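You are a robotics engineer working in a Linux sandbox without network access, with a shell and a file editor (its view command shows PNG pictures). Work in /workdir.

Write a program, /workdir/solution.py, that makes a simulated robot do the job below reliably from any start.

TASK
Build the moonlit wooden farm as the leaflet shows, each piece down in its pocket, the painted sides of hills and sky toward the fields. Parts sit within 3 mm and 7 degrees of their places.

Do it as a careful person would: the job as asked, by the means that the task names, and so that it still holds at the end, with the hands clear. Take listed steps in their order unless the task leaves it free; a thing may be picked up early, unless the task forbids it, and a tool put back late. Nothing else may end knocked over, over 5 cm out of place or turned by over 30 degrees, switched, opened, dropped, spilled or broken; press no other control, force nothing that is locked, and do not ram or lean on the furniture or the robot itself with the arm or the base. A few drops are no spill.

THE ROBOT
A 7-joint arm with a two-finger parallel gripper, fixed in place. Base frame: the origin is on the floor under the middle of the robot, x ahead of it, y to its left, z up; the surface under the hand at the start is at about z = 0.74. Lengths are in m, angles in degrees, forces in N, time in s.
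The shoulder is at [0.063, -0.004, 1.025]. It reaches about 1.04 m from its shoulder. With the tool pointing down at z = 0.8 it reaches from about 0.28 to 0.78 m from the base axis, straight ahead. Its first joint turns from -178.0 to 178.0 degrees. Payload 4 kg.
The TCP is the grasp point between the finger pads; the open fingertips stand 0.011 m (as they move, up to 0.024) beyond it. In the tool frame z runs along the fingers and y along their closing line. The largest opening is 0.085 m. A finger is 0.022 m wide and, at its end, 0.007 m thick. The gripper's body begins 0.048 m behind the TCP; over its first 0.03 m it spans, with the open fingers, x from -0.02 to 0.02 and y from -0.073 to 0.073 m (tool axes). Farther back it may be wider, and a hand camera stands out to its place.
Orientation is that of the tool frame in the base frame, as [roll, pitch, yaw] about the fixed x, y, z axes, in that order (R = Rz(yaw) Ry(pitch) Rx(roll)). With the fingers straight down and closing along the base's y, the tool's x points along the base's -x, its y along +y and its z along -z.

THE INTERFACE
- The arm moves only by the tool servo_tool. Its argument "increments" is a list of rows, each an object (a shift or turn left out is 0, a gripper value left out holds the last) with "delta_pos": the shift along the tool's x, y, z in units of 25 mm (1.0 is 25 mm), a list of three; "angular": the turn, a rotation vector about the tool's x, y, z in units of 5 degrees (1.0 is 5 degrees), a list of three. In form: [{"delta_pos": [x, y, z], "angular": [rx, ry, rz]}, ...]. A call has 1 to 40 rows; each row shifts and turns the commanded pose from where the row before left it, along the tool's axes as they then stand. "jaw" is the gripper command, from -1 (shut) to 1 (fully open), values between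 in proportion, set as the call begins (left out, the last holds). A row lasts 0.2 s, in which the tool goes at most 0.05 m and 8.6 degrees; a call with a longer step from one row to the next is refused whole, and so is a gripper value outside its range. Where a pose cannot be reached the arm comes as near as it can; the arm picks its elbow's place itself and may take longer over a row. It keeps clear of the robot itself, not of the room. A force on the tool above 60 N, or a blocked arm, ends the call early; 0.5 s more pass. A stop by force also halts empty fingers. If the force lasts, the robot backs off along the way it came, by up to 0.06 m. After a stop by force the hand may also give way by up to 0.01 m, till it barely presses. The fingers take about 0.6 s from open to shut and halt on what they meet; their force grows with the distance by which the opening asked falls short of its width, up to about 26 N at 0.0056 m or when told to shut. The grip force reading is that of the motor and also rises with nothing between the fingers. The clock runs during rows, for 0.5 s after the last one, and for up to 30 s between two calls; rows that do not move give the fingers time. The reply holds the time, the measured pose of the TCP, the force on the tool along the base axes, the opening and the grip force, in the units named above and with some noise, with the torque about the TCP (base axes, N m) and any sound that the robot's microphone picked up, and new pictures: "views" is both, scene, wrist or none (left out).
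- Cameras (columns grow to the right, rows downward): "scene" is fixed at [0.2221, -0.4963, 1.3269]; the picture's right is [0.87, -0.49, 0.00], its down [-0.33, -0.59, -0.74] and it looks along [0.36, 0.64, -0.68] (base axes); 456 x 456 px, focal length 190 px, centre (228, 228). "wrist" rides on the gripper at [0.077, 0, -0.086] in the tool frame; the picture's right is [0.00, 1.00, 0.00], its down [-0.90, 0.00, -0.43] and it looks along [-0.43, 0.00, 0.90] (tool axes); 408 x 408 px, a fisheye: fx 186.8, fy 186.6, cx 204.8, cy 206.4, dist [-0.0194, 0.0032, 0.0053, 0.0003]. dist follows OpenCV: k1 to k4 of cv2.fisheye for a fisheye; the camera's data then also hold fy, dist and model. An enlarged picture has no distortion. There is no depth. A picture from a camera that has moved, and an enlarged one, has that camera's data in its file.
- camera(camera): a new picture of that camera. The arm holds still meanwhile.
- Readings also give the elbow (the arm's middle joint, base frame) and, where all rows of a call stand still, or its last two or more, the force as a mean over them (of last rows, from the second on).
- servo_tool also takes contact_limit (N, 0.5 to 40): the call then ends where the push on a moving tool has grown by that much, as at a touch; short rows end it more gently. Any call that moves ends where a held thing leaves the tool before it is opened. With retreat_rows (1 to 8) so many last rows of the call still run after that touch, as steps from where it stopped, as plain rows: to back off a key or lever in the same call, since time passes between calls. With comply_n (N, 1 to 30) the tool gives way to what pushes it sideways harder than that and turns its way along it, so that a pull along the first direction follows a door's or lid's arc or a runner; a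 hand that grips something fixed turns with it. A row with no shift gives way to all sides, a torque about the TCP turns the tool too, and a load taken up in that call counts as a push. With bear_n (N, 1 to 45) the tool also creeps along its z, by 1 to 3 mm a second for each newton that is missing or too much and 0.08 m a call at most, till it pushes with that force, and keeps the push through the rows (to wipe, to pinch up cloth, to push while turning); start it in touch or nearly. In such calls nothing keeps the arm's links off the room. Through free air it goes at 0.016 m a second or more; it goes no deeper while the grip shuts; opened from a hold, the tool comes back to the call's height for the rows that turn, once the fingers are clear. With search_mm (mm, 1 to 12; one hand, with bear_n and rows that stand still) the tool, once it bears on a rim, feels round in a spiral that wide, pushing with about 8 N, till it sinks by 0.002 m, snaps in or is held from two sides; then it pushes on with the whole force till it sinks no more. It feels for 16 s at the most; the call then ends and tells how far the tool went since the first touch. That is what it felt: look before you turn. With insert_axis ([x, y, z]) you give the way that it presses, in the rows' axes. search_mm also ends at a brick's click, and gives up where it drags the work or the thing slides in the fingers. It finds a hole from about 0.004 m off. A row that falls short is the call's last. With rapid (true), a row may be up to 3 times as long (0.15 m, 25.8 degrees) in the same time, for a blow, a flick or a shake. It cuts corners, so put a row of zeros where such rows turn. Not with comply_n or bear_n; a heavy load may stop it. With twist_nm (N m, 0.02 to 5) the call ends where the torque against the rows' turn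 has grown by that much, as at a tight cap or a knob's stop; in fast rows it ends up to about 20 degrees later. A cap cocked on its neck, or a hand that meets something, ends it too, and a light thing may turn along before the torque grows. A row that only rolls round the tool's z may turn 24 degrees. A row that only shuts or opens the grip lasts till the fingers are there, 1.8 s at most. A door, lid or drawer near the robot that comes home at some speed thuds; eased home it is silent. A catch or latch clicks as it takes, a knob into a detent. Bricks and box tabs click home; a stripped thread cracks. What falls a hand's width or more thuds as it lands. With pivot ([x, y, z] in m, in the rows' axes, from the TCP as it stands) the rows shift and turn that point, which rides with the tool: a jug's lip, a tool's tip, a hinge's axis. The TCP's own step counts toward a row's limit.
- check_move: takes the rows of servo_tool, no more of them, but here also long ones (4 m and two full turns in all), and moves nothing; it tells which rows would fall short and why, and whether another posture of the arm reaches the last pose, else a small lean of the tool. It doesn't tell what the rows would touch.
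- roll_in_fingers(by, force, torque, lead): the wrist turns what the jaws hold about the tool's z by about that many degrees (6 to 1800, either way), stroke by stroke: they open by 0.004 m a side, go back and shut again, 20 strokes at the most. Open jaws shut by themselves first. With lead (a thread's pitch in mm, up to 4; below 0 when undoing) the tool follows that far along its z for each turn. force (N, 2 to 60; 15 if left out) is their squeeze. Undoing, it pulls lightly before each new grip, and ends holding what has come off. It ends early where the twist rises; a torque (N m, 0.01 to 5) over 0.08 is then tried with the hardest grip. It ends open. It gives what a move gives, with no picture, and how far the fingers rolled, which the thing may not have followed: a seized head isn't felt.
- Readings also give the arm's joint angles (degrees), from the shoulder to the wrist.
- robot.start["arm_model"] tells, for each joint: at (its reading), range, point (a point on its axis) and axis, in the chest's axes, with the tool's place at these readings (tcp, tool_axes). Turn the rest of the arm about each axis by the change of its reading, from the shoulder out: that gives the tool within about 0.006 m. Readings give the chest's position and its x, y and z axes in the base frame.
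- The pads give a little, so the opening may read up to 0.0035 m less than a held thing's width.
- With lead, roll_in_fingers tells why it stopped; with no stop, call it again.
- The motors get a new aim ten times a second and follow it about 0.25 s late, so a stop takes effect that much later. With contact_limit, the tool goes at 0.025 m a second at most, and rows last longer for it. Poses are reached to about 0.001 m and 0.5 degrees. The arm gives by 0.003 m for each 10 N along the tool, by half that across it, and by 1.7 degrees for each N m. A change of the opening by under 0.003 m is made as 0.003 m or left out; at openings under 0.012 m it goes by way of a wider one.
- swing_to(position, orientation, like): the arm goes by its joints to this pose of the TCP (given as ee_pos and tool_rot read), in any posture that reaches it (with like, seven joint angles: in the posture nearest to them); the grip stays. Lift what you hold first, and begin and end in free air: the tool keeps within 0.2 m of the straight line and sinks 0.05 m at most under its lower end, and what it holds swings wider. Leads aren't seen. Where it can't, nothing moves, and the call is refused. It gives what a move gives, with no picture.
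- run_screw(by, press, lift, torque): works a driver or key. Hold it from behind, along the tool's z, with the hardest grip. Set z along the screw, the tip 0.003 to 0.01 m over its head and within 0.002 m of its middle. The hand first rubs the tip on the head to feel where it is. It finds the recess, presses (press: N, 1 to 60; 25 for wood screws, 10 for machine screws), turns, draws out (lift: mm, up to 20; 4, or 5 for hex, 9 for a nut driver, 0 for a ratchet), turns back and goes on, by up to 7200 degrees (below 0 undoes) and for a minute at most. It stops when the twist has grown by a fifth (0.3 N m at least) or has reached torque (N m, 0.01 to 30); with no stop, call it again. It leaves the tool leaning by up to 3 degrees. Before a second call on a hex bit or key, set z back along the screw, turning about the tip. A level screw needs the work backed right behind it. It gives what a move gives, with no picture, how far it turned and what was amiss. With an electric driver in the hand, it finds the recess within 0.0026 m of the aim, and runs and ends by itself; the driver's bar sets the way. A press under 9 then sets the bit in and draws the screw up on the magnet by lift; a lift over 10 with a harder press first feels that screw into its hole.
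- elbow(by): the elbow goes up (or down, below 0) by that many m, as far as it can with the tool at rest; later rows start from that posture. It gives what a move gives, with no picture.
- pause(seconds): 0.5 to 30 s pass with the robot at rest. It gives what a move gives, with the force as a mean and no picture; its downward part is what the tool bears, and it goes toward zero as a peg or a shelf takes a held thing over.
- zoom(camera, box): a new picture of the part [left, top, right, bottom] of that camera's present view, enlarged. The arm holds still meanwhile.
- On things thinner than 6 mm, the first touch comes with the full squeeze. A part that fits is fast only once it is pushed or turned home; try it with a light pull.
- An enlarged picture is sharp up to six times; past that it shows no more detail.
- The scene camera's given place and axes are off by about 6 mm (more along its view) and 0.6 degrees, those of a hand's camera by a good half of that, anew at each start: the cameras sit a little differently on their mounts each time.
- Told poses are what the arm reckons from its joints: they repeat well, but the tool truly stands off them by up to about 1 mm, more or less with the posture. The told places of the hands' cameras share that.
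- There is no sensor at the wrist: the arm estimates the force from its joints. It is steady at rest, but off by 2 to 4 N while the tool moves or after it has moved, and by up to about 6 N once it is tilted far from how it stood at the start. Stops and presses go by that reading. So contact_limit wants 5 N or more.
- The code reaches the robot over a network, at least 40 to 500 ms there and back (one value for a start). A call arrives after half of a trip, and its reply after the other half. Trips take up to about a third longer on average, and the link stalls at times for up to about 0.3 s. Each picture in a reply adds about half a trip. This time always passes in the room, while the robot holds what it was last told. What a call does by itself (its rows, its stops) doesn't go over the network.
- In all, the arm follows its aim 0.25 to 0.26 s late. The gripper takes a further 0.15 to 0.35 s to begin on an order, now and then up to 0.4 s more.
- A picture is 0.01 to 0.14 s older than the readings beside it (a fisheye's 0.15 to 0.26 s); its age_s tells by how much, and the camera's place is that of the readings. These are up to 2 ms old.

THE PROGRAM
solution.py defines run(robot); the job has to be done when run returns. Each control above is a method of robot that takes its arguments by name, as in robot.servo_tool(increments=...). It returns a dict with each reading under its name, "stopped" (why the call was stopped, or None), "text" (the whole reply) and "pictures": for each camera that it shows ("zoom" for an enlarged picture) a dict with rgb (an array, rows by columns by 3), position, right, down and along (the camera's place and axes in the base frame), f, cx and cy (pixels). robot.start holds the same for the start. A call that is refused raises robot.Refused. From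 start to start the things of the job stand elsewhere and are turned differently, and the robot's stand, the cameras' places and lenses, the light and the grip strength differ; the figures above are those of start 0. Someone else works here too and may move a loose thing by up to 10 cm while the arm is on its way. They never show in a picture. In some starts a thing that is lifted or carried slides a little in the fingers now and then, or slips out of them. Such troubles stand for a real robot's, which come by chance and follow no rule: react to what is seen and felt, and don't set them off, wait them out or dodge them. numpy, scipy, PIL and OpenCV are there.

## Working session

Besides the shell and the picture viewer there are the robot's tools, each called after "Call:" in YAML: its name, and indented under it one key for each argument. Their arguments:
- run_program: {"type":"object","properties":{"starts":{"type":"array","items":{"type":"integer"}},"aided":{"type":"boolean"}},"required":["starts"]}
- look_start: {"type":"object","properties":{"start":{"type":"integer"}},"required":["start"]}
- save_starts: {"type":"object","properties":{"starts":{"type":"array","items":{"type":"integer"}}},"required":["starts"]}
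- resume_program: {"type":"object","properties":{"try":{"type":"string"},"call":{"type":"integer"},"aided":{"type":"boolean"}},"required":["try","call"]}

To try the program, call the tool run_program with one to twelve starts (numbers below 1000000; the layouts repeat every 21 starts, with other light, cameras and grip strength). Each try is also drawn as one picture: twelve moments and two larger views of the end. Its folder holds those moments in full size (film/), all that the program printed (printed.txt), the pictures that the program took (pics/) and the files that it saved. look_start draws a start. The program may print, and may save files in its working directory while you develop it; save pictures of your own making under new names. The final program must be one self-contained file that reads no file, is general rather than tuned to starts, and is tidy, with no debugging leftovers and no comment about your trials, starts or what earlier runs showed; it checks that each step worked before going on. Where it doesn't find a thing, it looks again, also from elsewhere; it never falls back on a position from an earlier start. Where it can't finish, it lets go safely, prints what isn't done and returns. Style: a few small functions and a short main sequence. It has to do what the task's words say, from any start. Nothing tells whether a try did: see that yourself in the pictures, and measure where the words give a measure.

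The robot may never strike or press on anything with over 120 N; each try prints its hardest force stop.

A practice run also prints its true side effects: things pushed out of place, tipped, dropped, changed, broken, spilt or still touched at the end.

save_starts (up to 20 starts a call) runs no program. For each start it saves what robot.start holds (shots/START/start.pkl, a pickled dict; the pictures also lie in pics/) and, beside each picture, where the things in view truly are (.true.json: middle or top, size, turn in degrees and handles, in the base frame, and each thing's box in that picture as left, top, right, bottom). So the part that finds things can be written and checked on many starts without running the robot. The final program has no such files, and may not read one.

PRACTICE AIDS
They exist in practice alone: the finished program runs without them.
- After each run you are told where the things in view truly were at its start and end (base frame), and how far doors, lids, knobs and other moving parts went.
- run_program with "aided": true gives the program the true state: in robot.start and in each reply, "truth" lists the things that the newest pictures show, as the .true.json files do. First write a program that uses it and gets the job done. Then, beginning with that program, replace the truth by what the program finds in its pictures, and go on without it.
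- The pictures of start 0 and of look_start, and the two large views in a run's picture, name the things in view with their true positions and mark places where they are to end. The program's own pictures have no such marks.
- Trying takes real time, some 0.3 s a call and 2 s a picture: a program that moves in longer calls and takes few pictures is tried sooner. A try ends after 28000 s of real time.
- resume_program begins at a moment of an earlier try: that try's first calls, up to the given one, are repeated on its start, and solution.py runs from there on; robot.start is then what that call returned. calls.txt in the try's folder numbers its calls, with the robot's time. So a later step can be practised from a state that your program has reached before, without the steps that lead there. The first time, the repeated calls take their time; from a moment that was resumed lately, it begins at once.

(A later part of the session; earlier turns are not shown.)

```bash
cd /workdir; sed -n '233,304p' runs/028_start121/out.txt | cut -c1-200; cat dev/t17.py; cat dev/hook.py
```

```text
 1602 v246   shows 0.51 0.45 0.46 0.63 0.48 0.54 0.52 0.37 0.44
 1602 v246 STEP green tile
 1615 v249   inspect 0.84 0.82 [155.5 192.8 -22.9] tilt 19 moved 1.36
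 1615 v249   SKY ASIDE
 1652 v253   stars 363 0
 1652 v253   inspect 0.77 0.86 [115.9 281.4 -17.5] tilt 0 moved 2.73
 1652 v253   plan 10.52 [ -0.    0.  139.5] pitch 0.00 twist 70 95
 1673 v255   grip 0.82 1.03 gap 8.80 9.00 [-0.2 -0.6  0.7  0.5 -0.   0.1]
 1680 v257   inhand 0.37 0.34 0.51 FREE foot [3.5 0.5 5.5] rot [ 0.9  0.9 -0.1] gap 8.80
 1680 v258   board 0.94 [-0.01, -0.0, 0.0, 0.08]
 1699 v258   down n 1 [  2.5   1.6 -11.1] [  4.    1.  -10.7] [-1.0, -2.9, -0.2] j3 -6.70 MISS
 1702 v260   inhand 0.73 0.61 0.67  foot [ 1.   0.3 -0.2] rot [ 0.   0.3 -0. ] gap 8.80
 1702 v261   board 0.94 [-0.01, -0.0, -0.0, -0.01]
 1722 v261   down n 2 [  3.3   1.8 -10.8] [  3.    1.4 -10.5] [-1.6, -0.1, -2.1] j3 -6.90 MISS
 1726 v263   inhand 0.74 0.69 0.68  foot [-0.3 -0.1  0.1] rot [ 0.  -0.1 -0. ] gap 8.80
 1726 v264   board 0.94 [0.03, -0.0, 0.0, 0.02]
 1746 v264   down n 2 [  1.8   1.1 -10.3] [  1.9   2.3 -10.2] [-0.2, 0.7, -2.3] j3 -6.80 MISS
 1750 v266   inhand 0.73 0.62 0.70  foot [ 0.9  0.1 -0.1] rot [0.  0.2 0.1] gap 8.80
 1750 v267   board 0.93 [0.09, -0.0, 0.0, -0.01]
 1768 v267   down n 2 [ 2.7 -0.1 -2.5] [ 2.8 -0.3 -2.5] [1.3, -0.5, -1.3] j3 -7.00 
 1780 v271   seat 0.72 0.89 [-0.1  5.1 -0.9] [0.2 0.1 0.1]
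 1791 v277   seat 0.79 0.79 [ 0.1  5.1 -0.5] [ 0.3 -0.1  0.1]
 1791 v277   FAILED the sky does not sit home
 1791 v277 STEP green tile
 1813 v280   inspect 0.87 0.84 [155.3 192.7 -22.6] tilt 21 moved 0.22
 1813 v280   plan ASIDE 77.51 [ 0.   7.8 27.5] pitch 30.00 tilt 0.00
 1832 v281   grip 0.26 0.16 gap 29.90 30.00 [ 0.9  0.1  0.5  0.  -0.1  0.1]
 1844 v282   inhand 0.45 0.50 0.60 FREE foot [-4.5  2.3  7.9] rot [0.1 8.  0.1] gap 29.90
 1856 v282   down n 5 [ 0.6  0.1 -1.8] [-2.   0.3  3.6] [0.2, -1.9, -1.3] j3 22.30 
 1860 v282 STEP green tile
 1860 v282   SKY BACK
 1870 v286   stars 0 0
 1870 v286   inspect 0.83 0.86 [51.3  0.4 -7.5] tilt 0 moved 5.29
 1870 v286   plan 11.69 [ -0.    0.  139.5] pitch 0.00 twist 95 70
 1882 v288   FAILED the sky has moved
 1882 v288 STEP green tile
 1882 v288   SKY BACK
 1896 v292   stars 0 0
 1896 v292   inspect 0.83 0.86 [51.3  0.3 -7.5] tilt 0 moved 0.53
 1896 v292   plan 11.56 [ -0.    0.  139.5] pitch 0.00 twist 95 70
 1916 v294   grip 0.31 0.63 gap 8.80 9.00 [ 0.  -0.7 -0.5  0.2  0.3 -0.1]
 1924 v296   inhand 0.00 0.66 0.61 FREE foot [10.7  0.3  4.6] rot [0.9 4.3 0.1] gap 8.80
 1924 v297   board 1.00 [0.24, 1.92, -0.0, 0.0]
 1950 v297   down n 6 [-3.4  0.  -5.5] [-4.   0.  -5.1] [-1.3, -3.4, -2.4] j3 1.40 MISS
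 1953 v299   inhand 0.70 0.73 0.67  foot [ 0.4  0.4 -0.1] rot [-0.   0.2 -0.2] gap 8.80
 1953 v300   board 0.98 [-0.15, -0.22, -0.0, 0.0]
 1976 v300   down n 4 [-3.4  1.  -5.2] [-3.7  0.4 -4.9] [-1.2, -2.9, 1.0] j3 1.40 
 1987 v304   seat 0.16 0.64 [-5.6 -2.2  2.4] [ 1.3 -4.3 -0.5]
 1997 v310   seat 0.12 0.72 [-5.7  0.   0.4] [ 0.2 -5.6  0.1]
 1997 v310   FAILED the sky does not sit home
 1997 v310 STEP green tile
 1997 v310   SKY BACK
 2013 v314   stars 0 0
 2013 v314   inspect 0.82 0.86 [116.6 280.9 -18.3] tilt 6 moved 5.40
 2013 v314   plan 15.31 [ -0.    0.  139.5] pitch 0.00 twist 70 70
 2034 v316   grip 0.68 0.78 gap 8.80 9.00 [ 0.3 -0.6 -1.   0.4 -0.   0.1]
 2040 v318   inhand 0.76 0.74 0.69  foot [0.2 1.8 0. ] rot [ 0.3  0.1 -0.1] gap 8.80
 2040 v319   board 0.98 [0.05, 0.35, -0.0, -0.0]
 2065 v319   down n 6 [-3.5  0.6 -6.8] [-3.9  0.2 -6.4] [-0.6, -5.2, 0.5] j3 -5.30 MISS
 2068 v321   inhand 0.77 0.78 0.74  foot [ 0.4  0.3 -0. ] rot [-0.1  0.2 -0. ] gap 8.80
 2068 v322   board 1.00 [0.07, -0.18, -0.0, -0.01]
 2095 v322   down n 7 [-3.2 -0.4 -5.2] [-6.1 -0.3 -2.8] [-3.2, -1.5, 2.3] j3 -5.40 
 2103 v322   SHORT 3.04 0.51 [-26.4, 64.8, -5.4, 15.7, 4.7, 99.5, 69.6]
 2106 v326   seat 0.88 0.88 [ 0.2 -0.2  0.2] [0.3 0.2 0.1]
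 2106 v326 STEP green tile
 2127 v329   inspect 0.88 0.88 [ -80.7 -308.5  -20. ] tilt 0 moved 3.84
 2127 v329   plan 18.72 [-0.  -0.  33.1] pitch 0.00 twist -37 -48
 2137 v330   grip 0.89 0.38 gap 29.90 30.00 [-0.7 -0.2 -0.6 -0.3 -0.1  0.2]
 2144 v331   inhand 0.90 0.85 0.76  foot [-0.2  3.3 -0.1] rot [ 0.  -0.1 -0. ] gap 29.90
 2144 v332   board 0.70 [-3.87, -0.82, -0.0, -0.01]
 2159 v332   down n 5 [ -0.2  -0.3 -10.8] [-0.1 -0.3 -0.3] [0.3, 0.6, 2.1] j3 2.80 
 2166 v334   seat 0.91 0.92 [-0.3 -0.2 -0.3] [ 2.2 -1.4  0.4]
"""t17.py COLS SIZE run:idx,idx run:idx ... -> /tmp/a.png (centre crops with overlays)"""
from util import *
ims=[]
for a in sys.argv[3:]:
    r,l=a.split(':');V,d=loadf(r.replace('_','_start'))
    for i in map(int,l.split(',')):
        im=bgr(V[i],f'{r}:{i}');last={}
        for tag,name,pose,idx in d['keep']:
            if i in idx and pose is not None and tag!='held0': last[name,tag=='find' and len(idx)>4 and len(last)]=pose
        for (name,_),pose in last.items():
            if name: draw(im,V[i],SHAPES[name],pose)
            else:
                for u in V[i].project(apply(pose,rim_points(POCKETS)[0])): cv2.circle(im,tuple(u.round().astype(int)),0,(255,255,0),-1)
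        ims.append(im)
sheet(ims,int(sys.argv[1]),'/tmp/a.png',int(sys.argv[2]))
import pickle as _pickle, time as _time, os as _os, builtins as _b, traceback as _tb
np.set_printoptions(suppress=True, precision=1, linewidth=200)
LOG, KEEP, CTX = [], [], {}
def _logged(method):
    def wrapped(self, *a, **k):
        v = method(self, *a, **k); CTX['arm'] = self.arm
        LOG.append(dict(told=v.told, pose=v.pose, focal=v.focal, centre=v.centre, distortion=v.distortion, gain=self.gain, tool=self.arm.pose, args=a,
                        gap=self.arm.state['finger_gap'], time=self.arm.state['time'], q=self.arm.state['joint angles'], png=cv2.imencode('.jpg', v.raw, [cv2.IMWRITE_JPEG_QUALITY, 95, cv2.IMWRITE_JPEG_SAMPLING_FACTOR, cv2.IMWRITE_JPEG_SAMPLING_FACTOR_444])[1]))
        v.index = len(LOG) - 1
        return v
    return wrapped
Eye.zoom, Eye.wide = _logged(Eye.zoom), _logged(Eye.wide)
def dump(**extra): _pickle.dump(dict(log=LOG, keep=KEEP, **extra), open('log.pkl', 'wb'))
def vec(T): return np.r_[T[:3,3]*1000,Rotation.from_matrix(T[:3,:3]).as_rotvec(degrees=True)]
def note(*a):
    with open('out.txt', 'a') as f: _b.print('%5.0f v%-3d' % (CTX['arm'].state['time'] if CTX else 0, len(LOG) - 1), *[('%.2f' % x if isinstance(x, (float, np.floating)) else x) for x in a], file=f)
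def keep(tag, name, pose, views): KEEP.append((tag, name, pose, [v.index for v in views]))
_run = run
def run(robot):
    try: _run(robot)
    except Exception: note(_tb.format_exc()); print('CRASH', _tb.format_exc()[-400:])
    note('END cpu', _time.process_time()); dump()
```

```bash
cd /workdir/dev; OMP_NUM_THREADS=1 python3 t17.py 4 400 028_121:39,41,281,154,157,178,179,180,288,294,296,482; echo done
```

```text
done
```

View /tmp/a.png

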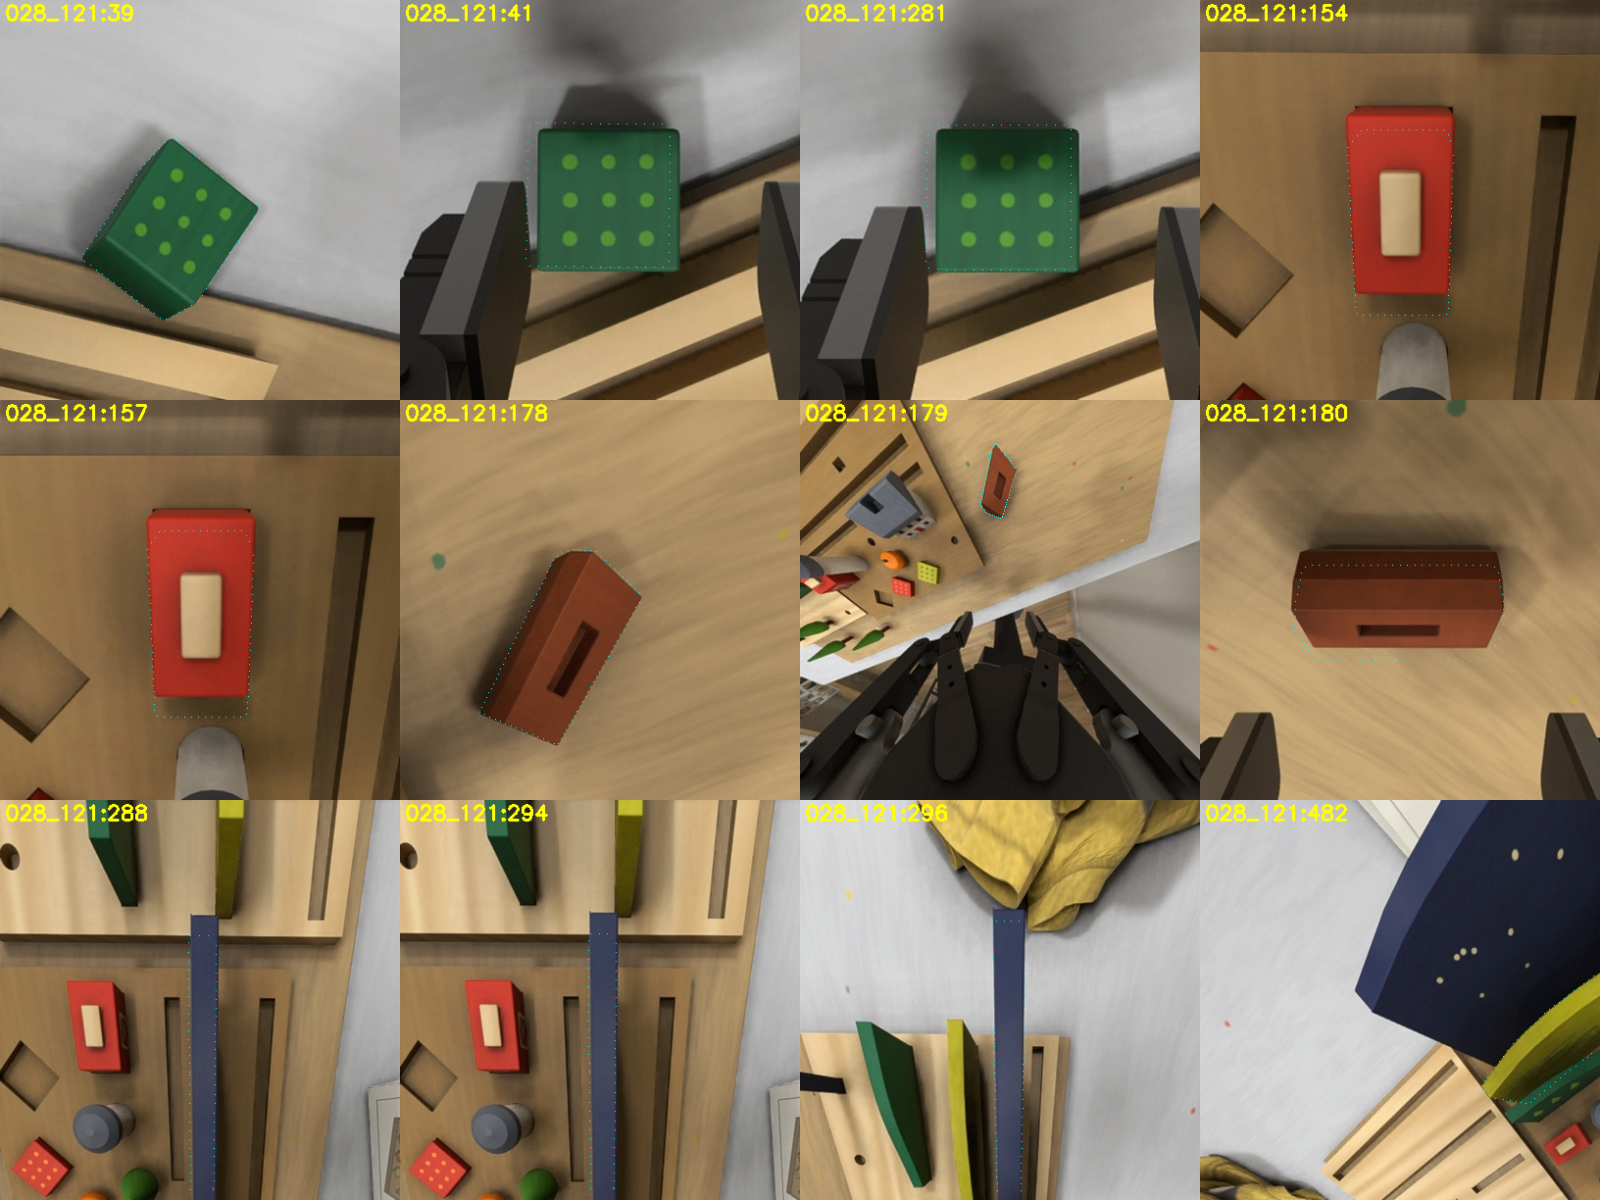

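```bash
cd /workdir; grep -H CAL runs/02[2-8]*/out.txt | sed 's/runs\///; s/\/out.txt//' | cut -c1-140; cat src/40_board.py src/30_view.py
```

```text
022_start63:   70 v10  CAL 0.99 [ 0.4 -4.   4.6  0.1 -0.3  0.2] [475.8  46.5 767.7  -0.1  -0.1   0.1]
022_start64:   60 v10  CAL 0.98 [-2.6  0.7 -6.9  0.2 -0.1  0.2] [ 440.  -373.9  768.2    0.     0.   -45. ]
022_start65:   64 v10  CAL 0.99 [-1.9 -1.4  1.3  0.1 -0.1 -0.3] [ 404.5 -268.6  767.5   -0.1   -0.   -45. ]
022_start67:   65 v10  CAL 0.94 [-3.  -0.6 -1.6 -0.3  0.1  0. ] [426.4  -3.8 766.2  -0.    0.1   0. ]
022_start68:   61 v10  CAL 0.96 [-1.8 -3.5 -6.4 -0.3  0.1  0.2] [ 403.5 -269.4  767.2   -0.     0.   -45.1]
022_start69:   80 v12  CAL 0.97 [ 2.2  2.7  4.6 -0.4 -0.2 -0.1] [409.6 475.4 767.4  -0.    0.1  44.9]
022_start70:   69 v10  CAL 0.99 [ 0.9  0.4 -3.4  0.1 -0.2 -0.2] [425.7  96.2 768.4  -0.   -0.    0. ]
022_start71:   61 v10  CAL 0.96 [ 0.5 -1.   6.3 -0.5  0.   0.2] [ 404.4 -409.7  767.9   -0.     0.1  -45.1]
022_start75:   64 v10  CAL 0.99 [-0.7 -1.4  5.5 -0.1 -0.1  0.1] [ 404.3 -338.8  768.1   -0.     0.1  -45. ]
022_start77:   70 v10  CAL 0.99 [ 1.4 -3.8  1.  -0.2  0.3  0.1] [ 440.5 -303.9  767.4    0.     0.   -45. ]
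022_start78:   63 v10  CAL 0.99 [ 2.4  1.4  3.1  0.1 -0.1 -0.1] [ 440.2 -233.6  767.8    0.     0.   -45.1]
022_start80:   62 v10  CAL 0.99 [-1.3  0.9 -2.3  0.1  0.1  0.3] [ 404.9 -268.6  767.6    0.1    0.1  -45.1]
023_start1:   70 v10  CAL 0.99 [-0.3 -0.7  7.3  0.3  0.4 -0. ] [ 439.6 -375.6  767.7   -0.1    0.1  -45. ]
023_start8:   63 v10  CAL 0.97 [-0.1 -0.9 -3.7  0.1  0.3  0.2] [ 404.4 -409.4  768.3   -0.2    0.   -44.9]
024_start0:   66 v10  CAL 0.97 [-2.1 -0.1 -2.6  0.3  0.1 -0.2] [475.7  47.4 768.6   0.2  -0.    0.1]
024_start4:   77 v10  CAL 0.98 [ 1.7  1.5 -1.9  0.2  0.3  0.1] [424.9  -3.2 769.2  -0.1  -0.1   0. ]
025_start2:   69 v10  CAL 0.99 [-4.   2.3  2.1  0.1  0.2  0.4] [ 405.  -268.4  767.9    0.1    0.   -45. ]
025_start8:   63 v10  CAL 0.99 [-0.  -1.  -3.5  0.1  0.3  0.2] [ 404.2 -409.5  768.3   -0.1    0.   -45. ]
026_start100:   62 v10  CAL 0.99 [-1.5  0.  -1.2  0.   0.   0.2] [ 404.7 -409.9  768.     0.     0.   -44.9]
026_start102:   66 v10  CAL 0.99 [ 4.1  2.3 -1.7 -0.  -0.5 -0.1] [ 439.8 -234.1  767.    -0.     0.1  -44.9]
026_start103:   68 v10  CAL 0.97 [ 1.8  4.8  1.6 -0.1 -0.3  0.3] [ 368.6 -304.5  768.4   -0.1   -0.2  -45. ]
026_start104:   66 v10  CAL 0.99 [-2.2  1.3  0.6  0.2 -0.1  0.3] [ 440.8 -303.7  768.4    0.1   -0.1  -45. ]
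026_start87:   61 v10  CAL 0.99 [ 1.7 -1.7  2.8 -0.2  0.1  0.2] [ 333.7 -339.1  768.1    0.    -0.1  -45. ]
026_start90:   76 v12  CAL 0.99 [-0.7  4.6 -2.7  0.5 -0.4 -0.2] [409.5 473.7 767.7   0.1   0.1  45. ]
026_start91:   79 v10  CAL 0.99 [ 0.4  0.3 -1.2 -0.1 -0.   0.1] [426.7  95.8 765.9   0.    0.    0. ]
026_start92:   85 v10  CAL 0.99 [ 3.3 -3.2 -3.4 -0.  -0.  -0.1] [ 403.7 -409.5  768.1    0.     0.1  -44.9]
026_start93:   71 v10  CAL 0.99 [ 0.3 -5.1  4.7 -0.1 -0.2  0.2] [ 439.9 -304.4  768.     0.1    0.1  -45.1]
026_start94:   72 v10  CAL 0.99 [ 4.2  4.3  4.6 -0.2 -0.1  0.1] [ 404.6 -339.3  766.9    0.    -0.   -45. ]
026_start95:   73 v10  CAL 0.99 [-1.  -0.9  3.1 -0.1  0.2  0. ] [ 476.9 -339.   767.5    0.1   -0.2  -45. ]
026_start97:   63 v10  CAL 0.98 [ 1.5 -0.7  4.6  0.1  0.1 -0.2] [ 404.1 -339.2  767.6   -0.    -0.   -45. ]
027_start105:   66 v10  CAL 0.99 [-1.3 -0.5  1.4  0.2  0.2  0. ] [475.1  46.8 767.4   0.    0.1   0.1]
027_start106:   64 v10  CAL 0.99 [-0.3 -2.8  2.5 -0.5 -0.1  0.1] [ 440.2 -374.6  767.8   -0.     0.   -45. ]
027_start107:   65 v10  CAL 0.97 [ 0.2  0.8  6.   0.1 -0.1 -0.1] [ 405.1 -267.8  766.9    0.    -0.1  -45. ]
027_start108:   63 v10  CAL 0.99 [-1.9  0.5 -1.8  0.  -0.6  0. ] [ 333.6 -339.4  767.4   -0.1   -0.1  -45. ]
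027_start109:   66 v10  CAL 0.99 [ 1.1 -1.5  0.4  0.2 -0.  -0. ] [426.1  -4.4 767.8   0.   -0.1   0. ]
027_start110:   61 v10  CAL 0.99 [-2.   0.2 11.   0.2  0.1  0.3] [ 403.4 -268.6  768.4   -0.1    0.1  -45.1]
027_start111:   91 v12  CAL 0.99 [-1.8 -0.6 -0.3  0.3  0.4  0.4] [409.5 474.7 767.7  -0.    0.   45. ]
027_start112:   68 v10  CAL 0.99 [ 0.2 -2.1  6.5 -0.1  0.1  0.1] [426.2  96.2 768.2  -0.1  -0.    0.1]
027_start113:   67 v10  CAL 0.99 [ 0.2  0.6  0.5 -0.1 -0.2  0.4] [ 405.  -411.   766.7    0.1    0.1  -45.1]
027_start114:   67 v10  CAL 0.98 [ 3.5 -1.5  5.  -0.  -0.1  0.2] [ 439.3 -304.7  767.1   -0.1    0.   -45. ]
027_start115:   73 v10  CAL 0.92 [-1.   0.   5.3  0.  -0.1 -0. ] [ 404.6 -339.8  766.8    0.1    0.1  -45.1]
027_start116:   68 v10  CAL 0.99 [ 0.2 -0.9 -3.5 -0.2  0.5 -0.3] [ 474.9 -339.9  767.8    0.     0.   -45.1]
028_start113:   68 v10  CAL 0.99 [ 0.2  0.6 -0.1 -0.1 -0.2  0.4] [ 405.  -411.   767.2    0.    -0.1  -45.1]
028_start117:   74 v10  CAL 0.99 [-1.  -0.1  2.6  0.2  0.1  0.2] [ 405.2 -338.5  769.     0.     0.1  -44.9]
028_start118:   66 v10  CAL 0.98 [ 4.2  2.8 -4.4  0.1 -0.   0.2] [ 404.2 -338.9  767.4   -0.    -0.   -45. ]
028_start119:   66 v10  CAL 0.99 [-2.2  0.7  7.5  0.   0.1 -0.1] [ 439.6 -305.1  767.8   -0.    -0.   -45. ]
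028_start120:   72 v10  CAL 0.91 [ 3.3 -2.3 -3.7  0.  -0.2 -0.2] [ 439.5 -235.   767.9   -0.1   -0.2  -45.1]
028_start121:   69 v10  CAL 0.87 [ 3.5  0.   1.8 -0.2  0.3 -0.3] [ 402.8 -414.2  767.    -0.1   -0.3  -45.3]
028_start122:   61 v10  CAL 0.99 [-1.8  2.2  1.2 -0.1 -0.4  0.1] [ 404.9 -268.8  767.4   -0.    -0.   -45. ]
028_start123:   66 v10  CAL 0.99 [ 1.3  1.7  1.1 -0.3  0.  -0.2] [ 440.  -234.5  766.7   -0.    -0.   -45. ]
028_start124:   64 v10  CAL 0.99 [-5.2  0.3  3.4 -0.1 -0.2 -0.4] [ 368.9 -304.   767.8   -0.1   -0.1  -45. ]
028_start125:   70 v10  CAL 0.99 [-1.2  0.7 -7.7  0.1 -0.1  0.1] [ 439.4 -304.3  767.7   -0.     0.1  -45. ]
028_start126:   65 v10  CAL 0.99 [ 0.1 -0.4  3.3 -0.1 -0.3  0.3] [476.6  46.2 767.7   0.   -0.1  -0. ]
028_start127:   68 v10  CAL 0.99 [ 2.9 -0.3  0.4 -0.1 -0.2 -0.1] [ 438.8 -376.3  768.    -0.2   -0.1  -45.1]
# ---------------------------------------------------------------- the board and its surroundings

GRID = 3 * MM


def pocket_outline(x, y, depth, width=None, yaw=0):
    """The corners of a pocket's rim, anticlockwise, in the board's frame."""
    if width is None:
        corners = ring(depth / 2, 0, 24)
    else:
        corners = np.array([(1, 1, 0), (-1, 1, 0), (-1, -1, 0), (1, -1, 0)]) * (depth / 2, width / 2, 0)
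    return apply(shift(x, y) @ turn(Z, yaw), corners) * MM


def rim_points(names):
    """Points on the rims of these pockets, and the rims' directions there."""
    points, directions = [], []
    for name in names:
        corners = pocket_outline(*POCKETS[name])
        for a, b in zip(corners, np.roll(corners, -1, 0)):
            count = int(np.linalg.norm(b - a) / (5 * MM)) + 1
            points += [a + (b - a) * (k + 0.5) / count for k in range(count)]
            directions += [unit(b - a)] * count
    return np.array(points), np.array(directions)


def level_grid(centre, height):
    span = np.arange(-0.6, 0.6, GRID)
    return np.stack(np.meshgrid(centre[0] + span, centre[1] + span, [height], indexing="ij"), -1)[:, :, 0]


def match_board(view, empty=tuple(POCKETS)):
    """The likeliest pose of the board, by the dark pattern of its empty pockets."""
    grid = level_grid(view.pose[:3, 3], TABLE_Z + BOARD_TOP)
    top_view = cv2.GaussianBlur(sample(view.rgb, view.project(grid)), (0, 0), 0.8).clip(1)
    grey = np.log(top_view.mean(-1) + 10)
    wood = (top_view[..., 0] > 1.2 * top_view[..., 2]) & (top_view[..., 0] > 25)
    dark = (cv2.morphologyEx(grey, cv2.MORPH_CLOSE, np.ones((7, 7))) - grey).clip(0, 0.4) * wood
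    best = (-1.0, None)
    for yaw in range(0, 360, 4):
        pattern = np.zeros((480, 480), np.float32)
        for pocket in map(POCKETS.get, empty):
            corners = np.round(apply(turn(Z, yaw), pocket_outline(*pocket))[:, 1::-1] / GRID * 4 + 240)
            cv2.fillPoly(pattern, [corners.astype(np.int32)], 1.0 if pocket[2] < 20 else 0.3)
        pattern = cv2.GaussianBlur(pattern, (0, 0), 4)[::4, ::4]
        scores = cv2.matchTemplate(dark, pattern, cv2.TM_CCOEFF_NORMED) * (cv2.blur(dark, (120, 120)) > 0.005)[60:-59, 60:-59]
        row, column = np.unravel_index(scores.argmax(), scores.shape)
        if scores[row, column] > best[0]:
            best = (scores[row, column], shift(*grid[row + 60, column + 60]) @ turn(Z, yaw))
    return best[1]


def colour_gain(views, board):
    """The gain that makes the table grey and gives the board its usual brightness."""
    colours = np.vstack([view.raw[::4, ::4].reshape(-1, 3) for view in views]).astype(float)
    wood = np.median(np.vstack([view.raw[view.silhouette([apply(board, BOARD)]) > view.hidden] for view in views]), 0)
    table = np.median(colours[(colours.min(1) > 0.9 * wood[1]) & (colours.max(1) < np.minimum(1.3 * colours.min(1), 250))], 0)
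    return BOARD_GREEN / wood[1] * table[1] / table


def marked_area(views, marks, centre):
    """The points, level with the centre, of the largest area near it that is marked in all the views that show it."""
    grid = level_grid(centre, centre[2])
    seen = np.min([np.where(view.shows(view.project(grid)), sample(cv2.blur(mark, (5, 5)), view.project(grid)), 9)
                   for view, mark in zip(views, marks)], 0)
    areas = cv2.connectedComponents(cv2.medianBlur(np.uint8((seen > 0.65) & (seen < 9)), 3))[1]
    near = np.bincount(areas[np.linalg.norm(grid - centre, axis=-1) < 0.3], minlength=2)
    if near[1:].max() < 500:
        raise Failed("the mat or the leaflet is not in sight")
    return grid[areas == 1 + near[1:].argmax()][:, :2].astype(np.float32)


def printed_paper(view):
    """Marks the white paper that has print around it."""
    lines = np.uint8(cv2.morphologyEx(view.rgb[..., 2], cv2.MORPH_BLACKHAT, np.ones((5, 5))) > 10)
    paper = (cv2.blur(view.paints["white"], (5, 5)) > 0.5) * cv2.erode(cv2.dilate(lines, disc(27)), disc(22))
    return np.float32(cv2.morphologyEx(cv2.morphologyEx(paper, cv2.MORPH_OPEN, disc(2)), cv2.MORPH_CLOSE, disc(5)))


def find_mat(views, board):
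    """The corners of the wooden mat under the board."""
    centre = apply(board, (MAT_TOP - BOARD_TOP) * Z)
    corners = cv2.boxPoints(cv2.minAreaRect(marked_area(views, [view.paints["wood"] for view in views], centre)))
    return np.array([(x, y, z) for x, y in corners for z in (TABLE_Z, centre[2])])


def find_leaflet(views, board):
    """The corners of the leaflet's stand, by the lower edge of its white page."""
    page = marked_area(views, map(printed_paper, views), apply(board, 0.3 * X - BOARD_TOP * Z))
    corners = cv2.approxPolyDP(cv2.convexHull(page), 5 * MM, True)[:, 0]
    a, b = max(zip(corners, np.roll(corners, -1, 0)), key=lambda side: (side[0] - side[1]) @ board[:2, 1])
    edge = shift(*a, TABLE_Z) @ turn(Z, np.degrees(np.arctan2(b[0] - a[0], a[1] - b[1])))
    back, left = ((page - a) @ edge[:2, :2]).T
    return apply(edge @ shift(y=(left[back < 0.02].min() + left[back < 0.02].max()) / 2), LEAFLET)


def find_rims(view, board, points, directions, reach):
    """Where rim points truly show, looking up to reach (mm) across the rim: points, pixels, normals."""
    pixels = view.project(apply(board, points))
    along = view.project(apply(board, points + MM * directions)) - pixels
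    normals = unit(along[:, ::-1] * (-1, 1))
    span = max(2.5, reach * np.median(np.linalg.norm(along, axis=1)))
    steps = np.arange(-span - 1, span + 1, 0.125)
    grey = np.log(sample(view.rgb, pixels[:, None] + steps[:, None] * normals[:, None]).mean(-1) + 400)
    rise = grey[:, 12:] - grey[:, :-12]
    top = rise.argmax(1)
    good = (rise.max(1) > 0.008) & (top > 0) & (top < rise.shape[1] - 1) & view.shows(pixels + span * normals) & view.shows(pixels - span * normals)
    return points[good], (pixels + steps[top + 6, None] * normals)[good], normals[good]


def fit_board(views, board, mount, reaches, board_play, mount_play, empty=tuple(POCKETS)):
    """Adjusts the board's pose and the camera's mount, each within its play, to the rims in the views.

    Returns both, and the share of the rim points in sight that then fit.
    """
    points, directions = rim_points(empty)
    play, step = np.r_[board_play, mount_play], np.zeros(12)

    def misfit(step):
        placed, mounted = board @ nudge((step * play)[:6]), mount @ nudge((step * play)[6:])
        return np.concatenate([((view.project(apply(placed, at), view.told @ mounted) - pixels) * normals).sum(1)
                               for view, (at, pixels, normals) in zip(views, found)] + [0.3 * step])

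    for reach in reaches:
        for view in views:
            view.pose = view.told @ mount @ nudge((step * play)[6:])
        found = [find_rims(view, board @ nudge(step * play), points, directions, reach) for view in views]
        step = least_squares(misfit, step, loss="cauchy", f_scale=0.4 * reach, max_nfev=15).x
    fitting = np.sum(np.abs(misfit(step)[:-12]) < 1.5)
    board, mount = board @ nudge(step * play), mount @ nudge((step * play)[6:])
    in_sight = sum(view.shows(view.project(apply(board, points))).sum() for view in views)
    return board, mount, fitting / max(in_sight, 40)


# ---------------------------------------------------------------- pictures

BOARD_GREEN = 124

# The ranges of log(red / green), log(blue / green) and brightness, with the table as grey of about 190.
PAINTS = {
    "green": ((-1.1, -0.2), (-0.85, -0.1), (0, 300)), "leaf": ((-0.8, -0.15), (-1.8, -0.6), (0, 300)),
    "olive": ((-0.16, 0.28), (-2.4, -0.65), (0, 300)), "orange": ((0.35, 1.1), (-2.2, -0.7), (20, 330)),
    "red": ((0.72, 1.7), (-0.75, 0.05), (20, 330)), "brown": ((0.42, 0.85), (-0.75, -0.15), (0, 220)),
    "bark": ((0.55, 1.4), (-1.4, -0.45), (0, 220)), "wood": ((0.06, 0.34), (-0.62, -0.17), (30, 330)),
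    "navy": ((-0.3, 0.12), (0.06, 0.7), (-20, 170)), "grey": ((-0.12, 0.12), (-0.2, 0.16), (0, 118)),
    "white": ((-0.14, 0.15), (-0.225, -0.025), (60, 330)),
}


class View:
    """A picture with its camera; mount corrects the camera's told pose, gain its colours."""

    def __init__(self, picture, mount=np.eye(4), gain=1.0):
        axes = Rotation.from_matrix(np.array([picture[k] for k in ("right", "down", "along")]).T)
        self.told = frame(axes.as_matrix(), picture["position"])
        self.pose = self.told @ mount
        self.focal = np.array([picture["f"], picture.get("fy", picture["f"])])
        self.centre = np.array([picture["cx"], picture["cy"]]) - 0.5
        self.distortion = picture.get("dist")
        self.raw = picture["rgb"]
        self.hidden = np.zeros(self.raw.shape[:2], np.float32)
        self.balance(gain)

    def balance(self, gain):
        """Sets the colours, and for each paint how well each pixel matches it (0 to 1)."""
        self.rgb = (self.raw * gain).astype(np.float32)
        self.rgb[(self.raw[..., 1] > 250) & (self.raw[..., 2] > 200)] = (255, 250, 230)
        smooth = cv2.GaussianBlur(self.rgb, (0, 0), 0.7) + 4
        traits = np.log(smooth[..., 0] / smooth[..., 1]), np.log(smooth[..., 2] / smooth[..., 1]), smooth.max(-1) - 4
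        self.paints = {name: 1 / (1 + np.max([np.abs(2 * trait - low - high) / (high - low)
                                              for trait, (low, high) in zip(traits, ranges)], 0) ** 8)
                       for name, ranges in PAINTS.items()}
        self.painted = np.max([match for name, match in self.paints.items() if name != "wood"], 0)

    def project(self, points, pose=None):
        local = apply(inverse(self.pose if pose is None else pose), points)
        if self.distortion is None:
            return self.centre + self.focal * local[..., :2] / np.maximum(local[..., 2:], 5 * MM)
        theta = np.arctan2(np.linalg.norm(local[..., :2], axis=-1, keepdims=True), local[..., 2:])
        radius = theta * np.polyval([*self.distortion[::-1], 1], theta ** 2)
        return self.centre + self.focal * radius * unit(local[..., :2])

    def on_level(self, pixels, height):
        rays = np.insert((pixels - self.centre) / self.focal, 2, 1.0, axis=-1) @ self.pose[:3, :3].T
        return self.pose[:3, 3] + rays * (height - self.pose[2, 3]) / rays[..., 2:]

    def pixel_size(self, point):
        return max((point - self.pose[:3, 3]) @ self.pose[:3, 2], 0.05) / self.focal[0]

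    def shows(self, pixels, margin=3):
        inside = ((pixels > margin) & (pixels < np.array(self.hidden.shape[::-1]) - 1 - margin)).all(-1)
        return inside & (sample(self.hidden, pixels) < 0.5)

    def silhouette(self, solids):
        return filled(self.hidden.shape, [self.project(corners) for corners in solids])


def filled(size, polygons):
    mask = np.zeros(size, np.float32)
    for pixels in polygons:
        cv2.fillConvexPoly(mask, cv2.convexHull(pixels.clip(-9999, 9999).round().astype(np.int32)), 1)
    return mask


def sample(image, pixels):
    grid = np.array(pixels, np.float32, ndmin=3)
    return cv2.remap(image, grid, None, cv2.INTER_CUBIC).reshape(pixels.shape[:-1] + image.shape[2:])
```

```bash
cd /workdir; cat dev/util.py; cat src/50_arm.py
```

```text
import sys,pickle,time,json,glob,types;sys.path.insert(0,'/workdir/dev')
from core import *
from mont import mont
np.set_printoptions(suppress=True,precision=2,linewidth=200)
def load(run):
    d=pickle.load(open(f'/workdir/runs/{run}/log.pkl','rb'));V=[]
    for i,l in enumerate(d['log']):
        v=View.__new__(View);v.__dict__.update(l);v.raw=cv2.imdecode(l['png'],1);v.hidden=np.zeros(v.raw.shape[:2],np.float32);v.rgb=(v.raw*l['gain']).astype(np.float32);v.index=i;V.append(v)
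    return V,d
def vec(T): return np.r_[T[:3,3]*1000,Rotation.from_matrix(T[:3,:3]).as_rotvec(degrees=True)]
def bgr(v,txt=None):
    im=np.ascontiguousarray(v.rgb.clip(0,255).astype(np.uint8)[:,:,::-1])
    if txt is not None: cv2.putText(im,str(txt),(5,20),0,.7,(0,255,255),2)
    return im
def truth(s):
    T={}
    for c in('scene','wrist'):
        for x in json.load(open(f'/workdir/shots/{s%21}/pics/000_{c}.true.json'))['things']: T[x['name'],tuple(x['centre'])]=x
    return list(T.values())
def true_board(s):
    sky=[x for x in truth(s) if 'sky' in x['name']][0]
    return shift(*sky['centre'][:2],.769)@turn(Z,sky['yaw']+90)@shift(-.118,-.28)
def fake_arm(s=0): return Arm(types.SimpleNamespace(start=pickle.load(open(f'/workdir/shots/{s}/start.pkl','rb'))))
NAMES={'night sky panel':'sky','olive hill panel':'olive hill','wide green hill':'wide hill','narrow green hill':'narrow hill','wooden moon':'moon','wooden tree':'tree','green field tile':'green tile','red field tile':'red tile','olive field tile':'olive tile','wooden barn':'barn','barn roof':'barn roof','wooden farmhouse':'farmhouse','farmhouse roof':'farmhouse roof','wooden chimney':'chimney','wooden silo':'silo','silo dome':'dome','wooden pumpkin':'pumpkin'}
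def load13(s):
    V,d=load(f'013_start{s}');B,M=pickle.load(open('/workdir/dev/cal13.pkl','rb'))[s]
    px=np.vstack([v.raw[::4,::4].reshape(-1,3) for v in V[10:18]]).astype(float);g=190/np.median(px[(px.min(1)>110)&(px.max(1)<1.3*px.min(1))],0)
    for v in V: v.pose=v.told@M;v.gain=g;v.balance(g)
    return V,B,M
S13=(0,1,2,4,7,8,10,13,14,15)

def load78():
    M=nudge([-2.3,-.8,-3.5,0,.05,-.12]);o={}
    for n in '78':
        for i,l in enumerate(pickle.load(open(f'/workdir/runs/00{n}_start0/log.pkl','rb'))):
            if l['tag'] not in('hand','multi'): v=o[f'{n}.{i}']=View(l['pic'],M,190/np.array([191.9,192.6,194.0]));v.tag=l['tag']
    return o
PC=dict(green=(120,160,0),leaf=(0,255,0),olive=(0,220,220),orange=(0,140,255),brown=(30,60,130),red=(0,0,255),navy=(255,0,0),grey=(200,0,200),white=(255,255,255),wood=(70,70,70))
def labels(v):
    im=np.zeros(v.rgb.shape,np.uint8)
    for n,c in PC.items(): im[v.paints[n]>.5]=c
    return im
def draw(im,v,shape,pose,col=(255,255,0),k=1):
    for _,_,px,_ in outline(shape,pose,v):
        for u in px: cv2.circle(im,tuple(((u+.5)*k-.5).round().astype(int)),0 if k<2 else 1,col,-1)
    return im
def cmp_truth(s,name,pose):
    c=apply(pose,SHAPES[name].middle);T=[x for x in truth(s) if NAMES.get(x['name'])==name]
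    if not T: return ''
    x=min(T,key=lambda x:np.linalg.norm(c-x['centre']));return 'err %s tilt %d'%(((c-x['centre'])*1000).round(1),x['tilt'])
def loadf(run):
    V,d=load(run)
    class L(list):
        def __getitem__(s,i):
            if isinstance(i,slice): return [s[k] for k in range(*i.indices(len(s)))]
            v=list.__getitem__(s,i)
            if not hasattr(v,'paints'): v.balance(v.gain);v.hidden=v.silhouette([apply(v.tool,l) for l in finger_links(v.gap)])
            return v
    return L(V),d
def sheet(ims,cols,out,size=None):
    if size: ims=[cv2.resize(i,(size,size),interpolation=cv2.INTER_AREA) for i in ims]
    ims=ims+[ims[0]*0]*(-len(ims)%cols)
    cv2.imwrite(out,np.vstack([np.hstack(ims[k:k+cols]) for k in range(0,len(ims),cols)]))
def loadf(run):
    d=pickle.load(open(f'/workdir/runs/{run}/log.pkl','rb'))
    class L:
        @functools.lru_cache(10)
        def one(s,i):
            l=d['log'][i];v=View.__new__(View);v.__dict__.update(l);v.raw=cv2.imdecode(l['png'],1);v.hidden=np.zeros(v.raw.shape[:2],np.float32);v.index=i
            v.balance(v.gain if np.ndim(v.gain) else d['log'][-1]['gain']);v.hidden=v.silhouette([apply(v.tool,l) for l in finger_links(v.gap)]);return v
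        def __getitem__(s,i): return [s.one(k) for k in range(*i.indices(len(s)))] if isinstance(i,slice) else [s.one(k) for k in i] if isinstance(i,(list,tuple)) else s.one(i)
        def __len__(s): return len(d['log'])
    return L(),d
@functools.lru_cache(1)
def RUN(r,s): return loadf(f'{r}_start{s}')
def offline(r,s):
    """a Builder with the scene that run r found at start s, without a robot"""
    V,d=RUN(r,s);B=[k[2] for k in d['keep'] if k[0]=='board'][0];idx=d['keep'][0][3]
    sc=Scene(B,V[idx]);F=[k for k in itertools.takewhile(lambda k:k[0]!='board',d['keep'])][1:]
    for p,k in zip(sc.pieces,F):
        p.pose=[k[2] for k in F if k[1]==p.name][sum(q.name==p.name and q.pose is not None for q in sc.pieces)];p.resolve(p.middle-B[:3,3])
    b=Builder.__new__(Builder);b.arm=fake_arm(s%21);b.eye=Eye(b.arm);b.scene=sc;b.held=None;b.arm.board=B
    return b
@functools.lru_cache(1)
def SURVEYS(): return pickle.load(open('/workdir/dev/surveys.pkl','rb'))
def mkview(l,gain=1.0):
    v=View.__new__(View);v.__dict__.update(l);v.raw=cv2.imdecode(l['png'],1);v.hidden=np.zeros(v.raw.shape[:2],np.float32)
    v.hidden=v.silhouette([apply(v.tool,l) for l in finger_links(v.gap)])
    if gain is not None: v.balance(gain)
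    return v
def old_gain(views):
    colours = np.vstack([view.raw[::4, ::4].reshape(-1, 3) for view in views])
    return 190 / np.median(colours[(colours.min(1) > 100) & (colours.max(1) < 1.3 * colours.min(1))], 0)
# ---------------------------------------------------------------- the arm

DOWN, WRIST, LEAST_STRETCH = turn(X, 180), -0.31 * Z, 0.28


def fingertips(gap):
    """How far the fingertips stand beyond the TCP at this opening."""
    return np.sqrt(0.057 ** 2 - (gap / 2 - 0.005) ** 2) - 0.0325


def finger_links(gap):
    """The fingers in the tool's frame, as solids between two rectangles each."""
    tip, half = fingertips(gap) / MM, gap / 2 / MM
    levels = [(11, half, half + 7, tip), (11.5, half, half + 7, tip - 5), (12, half, half + 13.5, tip - 6),
              (12, half, half + 14, tip - 38), (20, half, half + 31, tip - 47), (20, 0, 63.5 + 0.2 * half, -60 - 0.58 * half),
              (20, 0, 50 + 0.5 * half, -100)]
    cuts = [box((-x, x), (inner, outer), [z]) for x, inner, outer, z in levels]
    return [np.vstack(pair) * (1, side, 1) for pair in zip(cuts, cuts[1:]) for side in (1, -1)]


@functools.lru_cache(None)
def hand_points(gap):
    """Points all over the fingers, the cameras and the wrist."""
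    cameras = [box((-57, 102), (-19, 19), (-122, -82)), box((35, 82), (-47, 47), (-168, -135))]
    points = [ring(39 if behind < 170 else 48, -behind) * MM for behind in (*range(100, 200, 10), *range(200, 360, 25))]
    for corners in finger_links(gap) + cameras:
        grid = corners.reshape(2, 2, 2, 3)
        for _ in range(3):
            count = 2 + int(np.abs(grid[1] - grid[0]).max() / (5 * MM if corners[:, 2].max() > -0.03 else 10 * MM))
            grid = np.linspace(grid[0], grid[1], count, axis=2)
        points.append(grid[np.pad(np.zeros(np.array(grid.shape[:3]) - 2, bool), 1, constant_values=True)])
    return np.vstack(points)


class Arm:
    """Moves the tool between poses and knows which poses it can reach."""

    def __init__(self, robot):
        self.robot, self.state = robot, robot.start
        self.aim, self.board = self.pose, None
        model = robot.start["arm_model"]
        chest = frame(np.transpose(robot.start["chest axes"]), robot.start["chest position"])
        self.rest, self.limits = np.radians(model["at"]), np.radians(model["range"]) + (0.07, -0.07)
        self.hinges, self.axes = apply(chest, model["point"]), unit(np.array(model["axis"]) @ chest[:3, :3].T)
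        self.tool = chest @ frame(np.transpose(model["tool_axes"]), model["tcp"])

    @property
    def pose(self):
        return frame(Rotation.from_euler("xyz", self.state["tool_rot"], degrees=True).as_matrix(), self.state["ee_pos"])

    @property
    def gap(self):
        return self.state["finger_gap"]

    def forward(self, joints):
        """The tool's pose and the Jacobian at these joint angles."""
        chain, hinges, axes = np.eye(4), [], []
        for hinge, axis, change in zip(self.hinges, self.axes, joints - self.rest):
            hinges.append(apply(chain, hinge))
            axes.append(chain[:3, :3] @ axis)
            rotation = cv2.Rodrigues(axis * change)[0]
            chain = chain @ frame(rotation, hinge - rotation @ hinge)
        pose = chain @ self.tool
        return pose, np.vstack([np.cross(axes, pose[:3, 3] - hinges).T, 0.3 * np.transpose(axes)])

    def twist(self, pose):
        """How far the hand is turned from having its camera on the side away from the robot."""
        heading = np.degrees(np.arctan2(pose[1, 0] + pose[0, 1], pose[0, 0] - pose[1, 1]))
        return (heading - self.bearing(pose[:3, 3]) + 180) % 360 - 180

    def coordinates(self, pose):
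        """A pose as position, lean from the vertical, and twist."""
        return np.r_[pose[:3, 3], unit(np.cross(-Z, pose[:3, 2])) * angle(-Z, pose[:3, 2]), self.twist(pose)]

    def pose_at(self, where):
        return shift(*where[:3]) @ turn(where[3:6], 1) @ turn(Z, self.bearing(where[:3]) + where[6]) @ DOWN

    def bearing(self, point):
        return np.degrees(np.arctan2(*(point - self.hinges[0])[1::-1]))

    def stretch(self, pose):
        """How far the wrist is from the shoulder."""
        return np.linalg.norm(apply(pose, WRIST) - self.hinges[1])

    def posture(self, pose):
        """Joint angles (degrees) that reach the pose with the elbow up and the wrist over the table, or None."""
        beside_table = self.board is not None and abs(apply(inverse(self.board) @ pose, WRIST)[1]) > 0.57
        if beside_table or self.stretch(pose) < LEAST_STRETCH:
            return None
        joints = np.radians([self.bearing(pose[:3, 3]), 35, 0, 80, 0, 65, self.twist(pose)])
        ease = np.array([1, 1, 0.2, 1, 1, 1, 1])
        for _ in range(25):
            reached, jacobian = self.forward(joints)
            error = np.r_[pose[:3, 3] - reached[:3, 3], 0.3 * cv2.Rodrigues(pose[:3, :3] @ reached[:3, :3].T)[0].ravel()]
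            if np.linalg.norm(error) < MM:
                inside = (joints > self.limits[:, 0]).all() and (joints < self.limits[:, 1]).all()
                return np.degrees(joints) if inside and joints[3] > np.radians(14) else None
            jacobian = jacobian * ease
            step = jacobian.T @ np.linalg.solve(jacobian @ jacobian.T + 1e-4 * np.eye(6), error) * ease
            joints = joints + step * min(1, 0.5 / np.abs(step).max())
        return None

    def reaches(self, *poses):
        return all(self.posture(pose) is not None for pose in poses)

    def way(self, start, end, pace, ease=3):
        """The poses, a row apart, on a way that eases in and out and is straight but for rounding the robot's base."""
        a, b = self.coordinates(start), self.coordinates(end)
        base = self.hinges[0, :2]
        nearest = min(np.linalg.norm(a[:2] - base), np.linalg.norm(b[:2] - base), 0.27)
        for count in itertools.count(max(1, int(apart(start, end)[0] / pace), int(apart(start, end)[1] / 8))):
            speeds = np.minimum(np.minimum(np.arange(count), np.arange(count)[::-1]) + 1, ease)
            stops = a + (b - a) * (np.cumsum(speeds) / speeds.sum())[:, None]
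            stops[:, :2] = base + unit(stops[:, :2] - base) * np.linalg.norm(stops[:, :2] - base, axis=1)[:, None].clip(nearest)
            poses = [self.pose_at(stop) for stop in stops]
            if (np.array([apart(p, q) for p, q in zip([start] + poses, poses)]) <= np.outer(speeds / ease, (pace, 8.2))).all():
                return poses

    def move(self, *targets, pace=45 * MM, rest=0, gap=None, **options):
        """Goes through the targets and rests for some rows. Returns why it was stopped, or None."""
        if gap is not None:
            options["jaw"] = float(np.clip(gap / 0.0425 - 1, -1, 1))
        poses = [self.aim]
        for target in targets:
            poses += self.way(poses[-1], target, pace)
        steps = [inverse(p) @ q for p, q in zip(poses, poses[1:])] + [np.eye(4)] * rest
        rows = [{"delta_pos": (step[:3, 3] / 0.025).tolist(),
                 "angular": (Rotation.from_matrix(step[:3, :3]).as_rotvec(degrees=True) / 5).tolist()} for step in steps]
        for first in range(0, len(rows), 40):
            self.state = self.robot.servo_tool(increments=rows[first:first + 40], **options)
            if self.state["stopped"] and "as was asked" not in self.state["stopped"] or "reach" in self.state["text"]: note("  STOP", self.state["stopped"], self.state["wrist_force"], [l for l in self.state["text"].split("\n") if l.split(":")[0] not in self.state])  # DEV
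            if self.state["stopped"]:
                break
        distance, degrees = apart(self.pose, poses[-1])
        if (distance > 3 * MM or degrees > 1.5) and not options.get("contact_limit"): note("  SHORT", distance * 1000, degrees, self.state["joint angles"])  # DEV
        arrived = max(distance / MM, 2 * degrees) < (1.8 if rest else 4) and not self.state["stopped"]
        self.aim = poses[-1] if arrived else self.pose
        return self.state["stopped"]

    def travel(self, *targets, **options):
        """Moves through what should be free air."""
        if self.move(*targets, **options):
            raise Failed(self.state["stopped"])

    def settle(self, target, point):
        """Goes to the target and, as the arm moves in coarse steps, lines a point of the tool up by slight tilts."""
        self.travel(target, pace=6 * MM)
        for attempt in range(8):
            lever = self.pose[:3, :3] @ point
            miss = (apply(target, point) - apply(self.pose, point)) * (1, 1, 0)
            if np.linalg.norm(miss) < (0.25 + 0.03 * attempt) * MM:
                break
            if np.linalg.norm(miss) > 0.75 * MM or attempt % 3 == 2 or apart(self.aim, target)[1] > 1.5:
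                self.travel(shift(*miss) @ self.aim)
            else:
                self.travel(about(self.aim[:3, 3], turn(np.cross(lever, miss), np.degrees(1 / (lever @ lever)))) @ self.aim)
        self.attempts = attempt  # DEV

    def press(self, way, force):
        """Shifts the tool slowly along the way until it meets this force, and eases off again."""
        target = shift(*way) @ self.aim
        stopped = self.move(target, pace=max(1.5 * MM, np.linalg.norm(way) / 14), contact_limit=force)
        short = (target[:3, 3] - self.pose[:3, 3]) @ unit(way)
        reached = shift(*-short * unit(way)) @ target
        self.aim = reached if stopped else target
        if not stopped and short > MM:
            self.move(reached)

    def needs_swing(self, twist):
        return abs(twist - self.twist(self.aim)) > 45 or abs(self.state["joint angles"][2]) > 22

    def twist_to(self, twist):
        """Makes a large twist on the spot by the joints, which also brings the elbow back up."""
        target = self.pose_at(np.r_[self.coordinates(self.aim)[:6], twist])
        joints = self.posture(target) if self.needs_swing(twist) else None
        if joints is None:
            return
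        try:
            self.state = self.robot.swing_to(
                position=target[:3, 3].tolist(), like=joints.tolist(),
                orientation=Rotation.from_matrix(target[:3, :3]).as_euler("xyz", degrees=True).tolist())
        except self.robot.Refused:
            return
        self.aim = self.pose if self.state["stopped"] else target

    def grip(self, gap):
        self.move(rest=1, gap=gap)


class Eye:
    """The hand camera."""

    def __init__(self, arm):
        self.arm, self.lens = arm, View(arm.robot.start["pictures"]["wrist"])
        self.place = inverse(arm.pose) @ self.lens.told
        self.mount, self.gain = np.eye(4), 1.0

    def view(self, picture):
        view = View(picture, self.mount, self.gain)
        view.hidden = view.silhouette([apply(self.arm.pose, link) for link in finger_links(self.arm.gap)])
        return view

    def wide(self):
        return self.view(self.arm.robot.camera(camera="wrist")["pictures"]["wrist"])

    def zoom(self, point, radius):
        """An enlarged picture of what lies within radius of the point."""
        camera = self.arm.pose @ self.place @ self.mount
        middle = self.lens.project(point, camera)
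        half = np.clip(0.9 * self.lens.focal[0] * np.arctan(radius / np.linalg.norm(point - camera[:3, 3])), 30, 110)
        middle = middle.clip(half, len(self.lens.rgb) - half)
        box = np.r_[middle - half, middle + half].round().astype(int).tolist()
        return self.view(self.arm.robot.zoom(camera="wrist", box=box)["pictures"]["zoom"])

    def vantage(self, point, offset, twist=0.0):
        """The tool pose that puts the camera at point + offset, with the point well clear of the fingers."""
        lean = unit(np.cross(Z, offset)) * angle(Z, offset)
        return self.arm.pose_at(np.r_[point + offset, lean, twist]) @ turn(Y, 15) @ shift(*-self.place[:3, 3])
```

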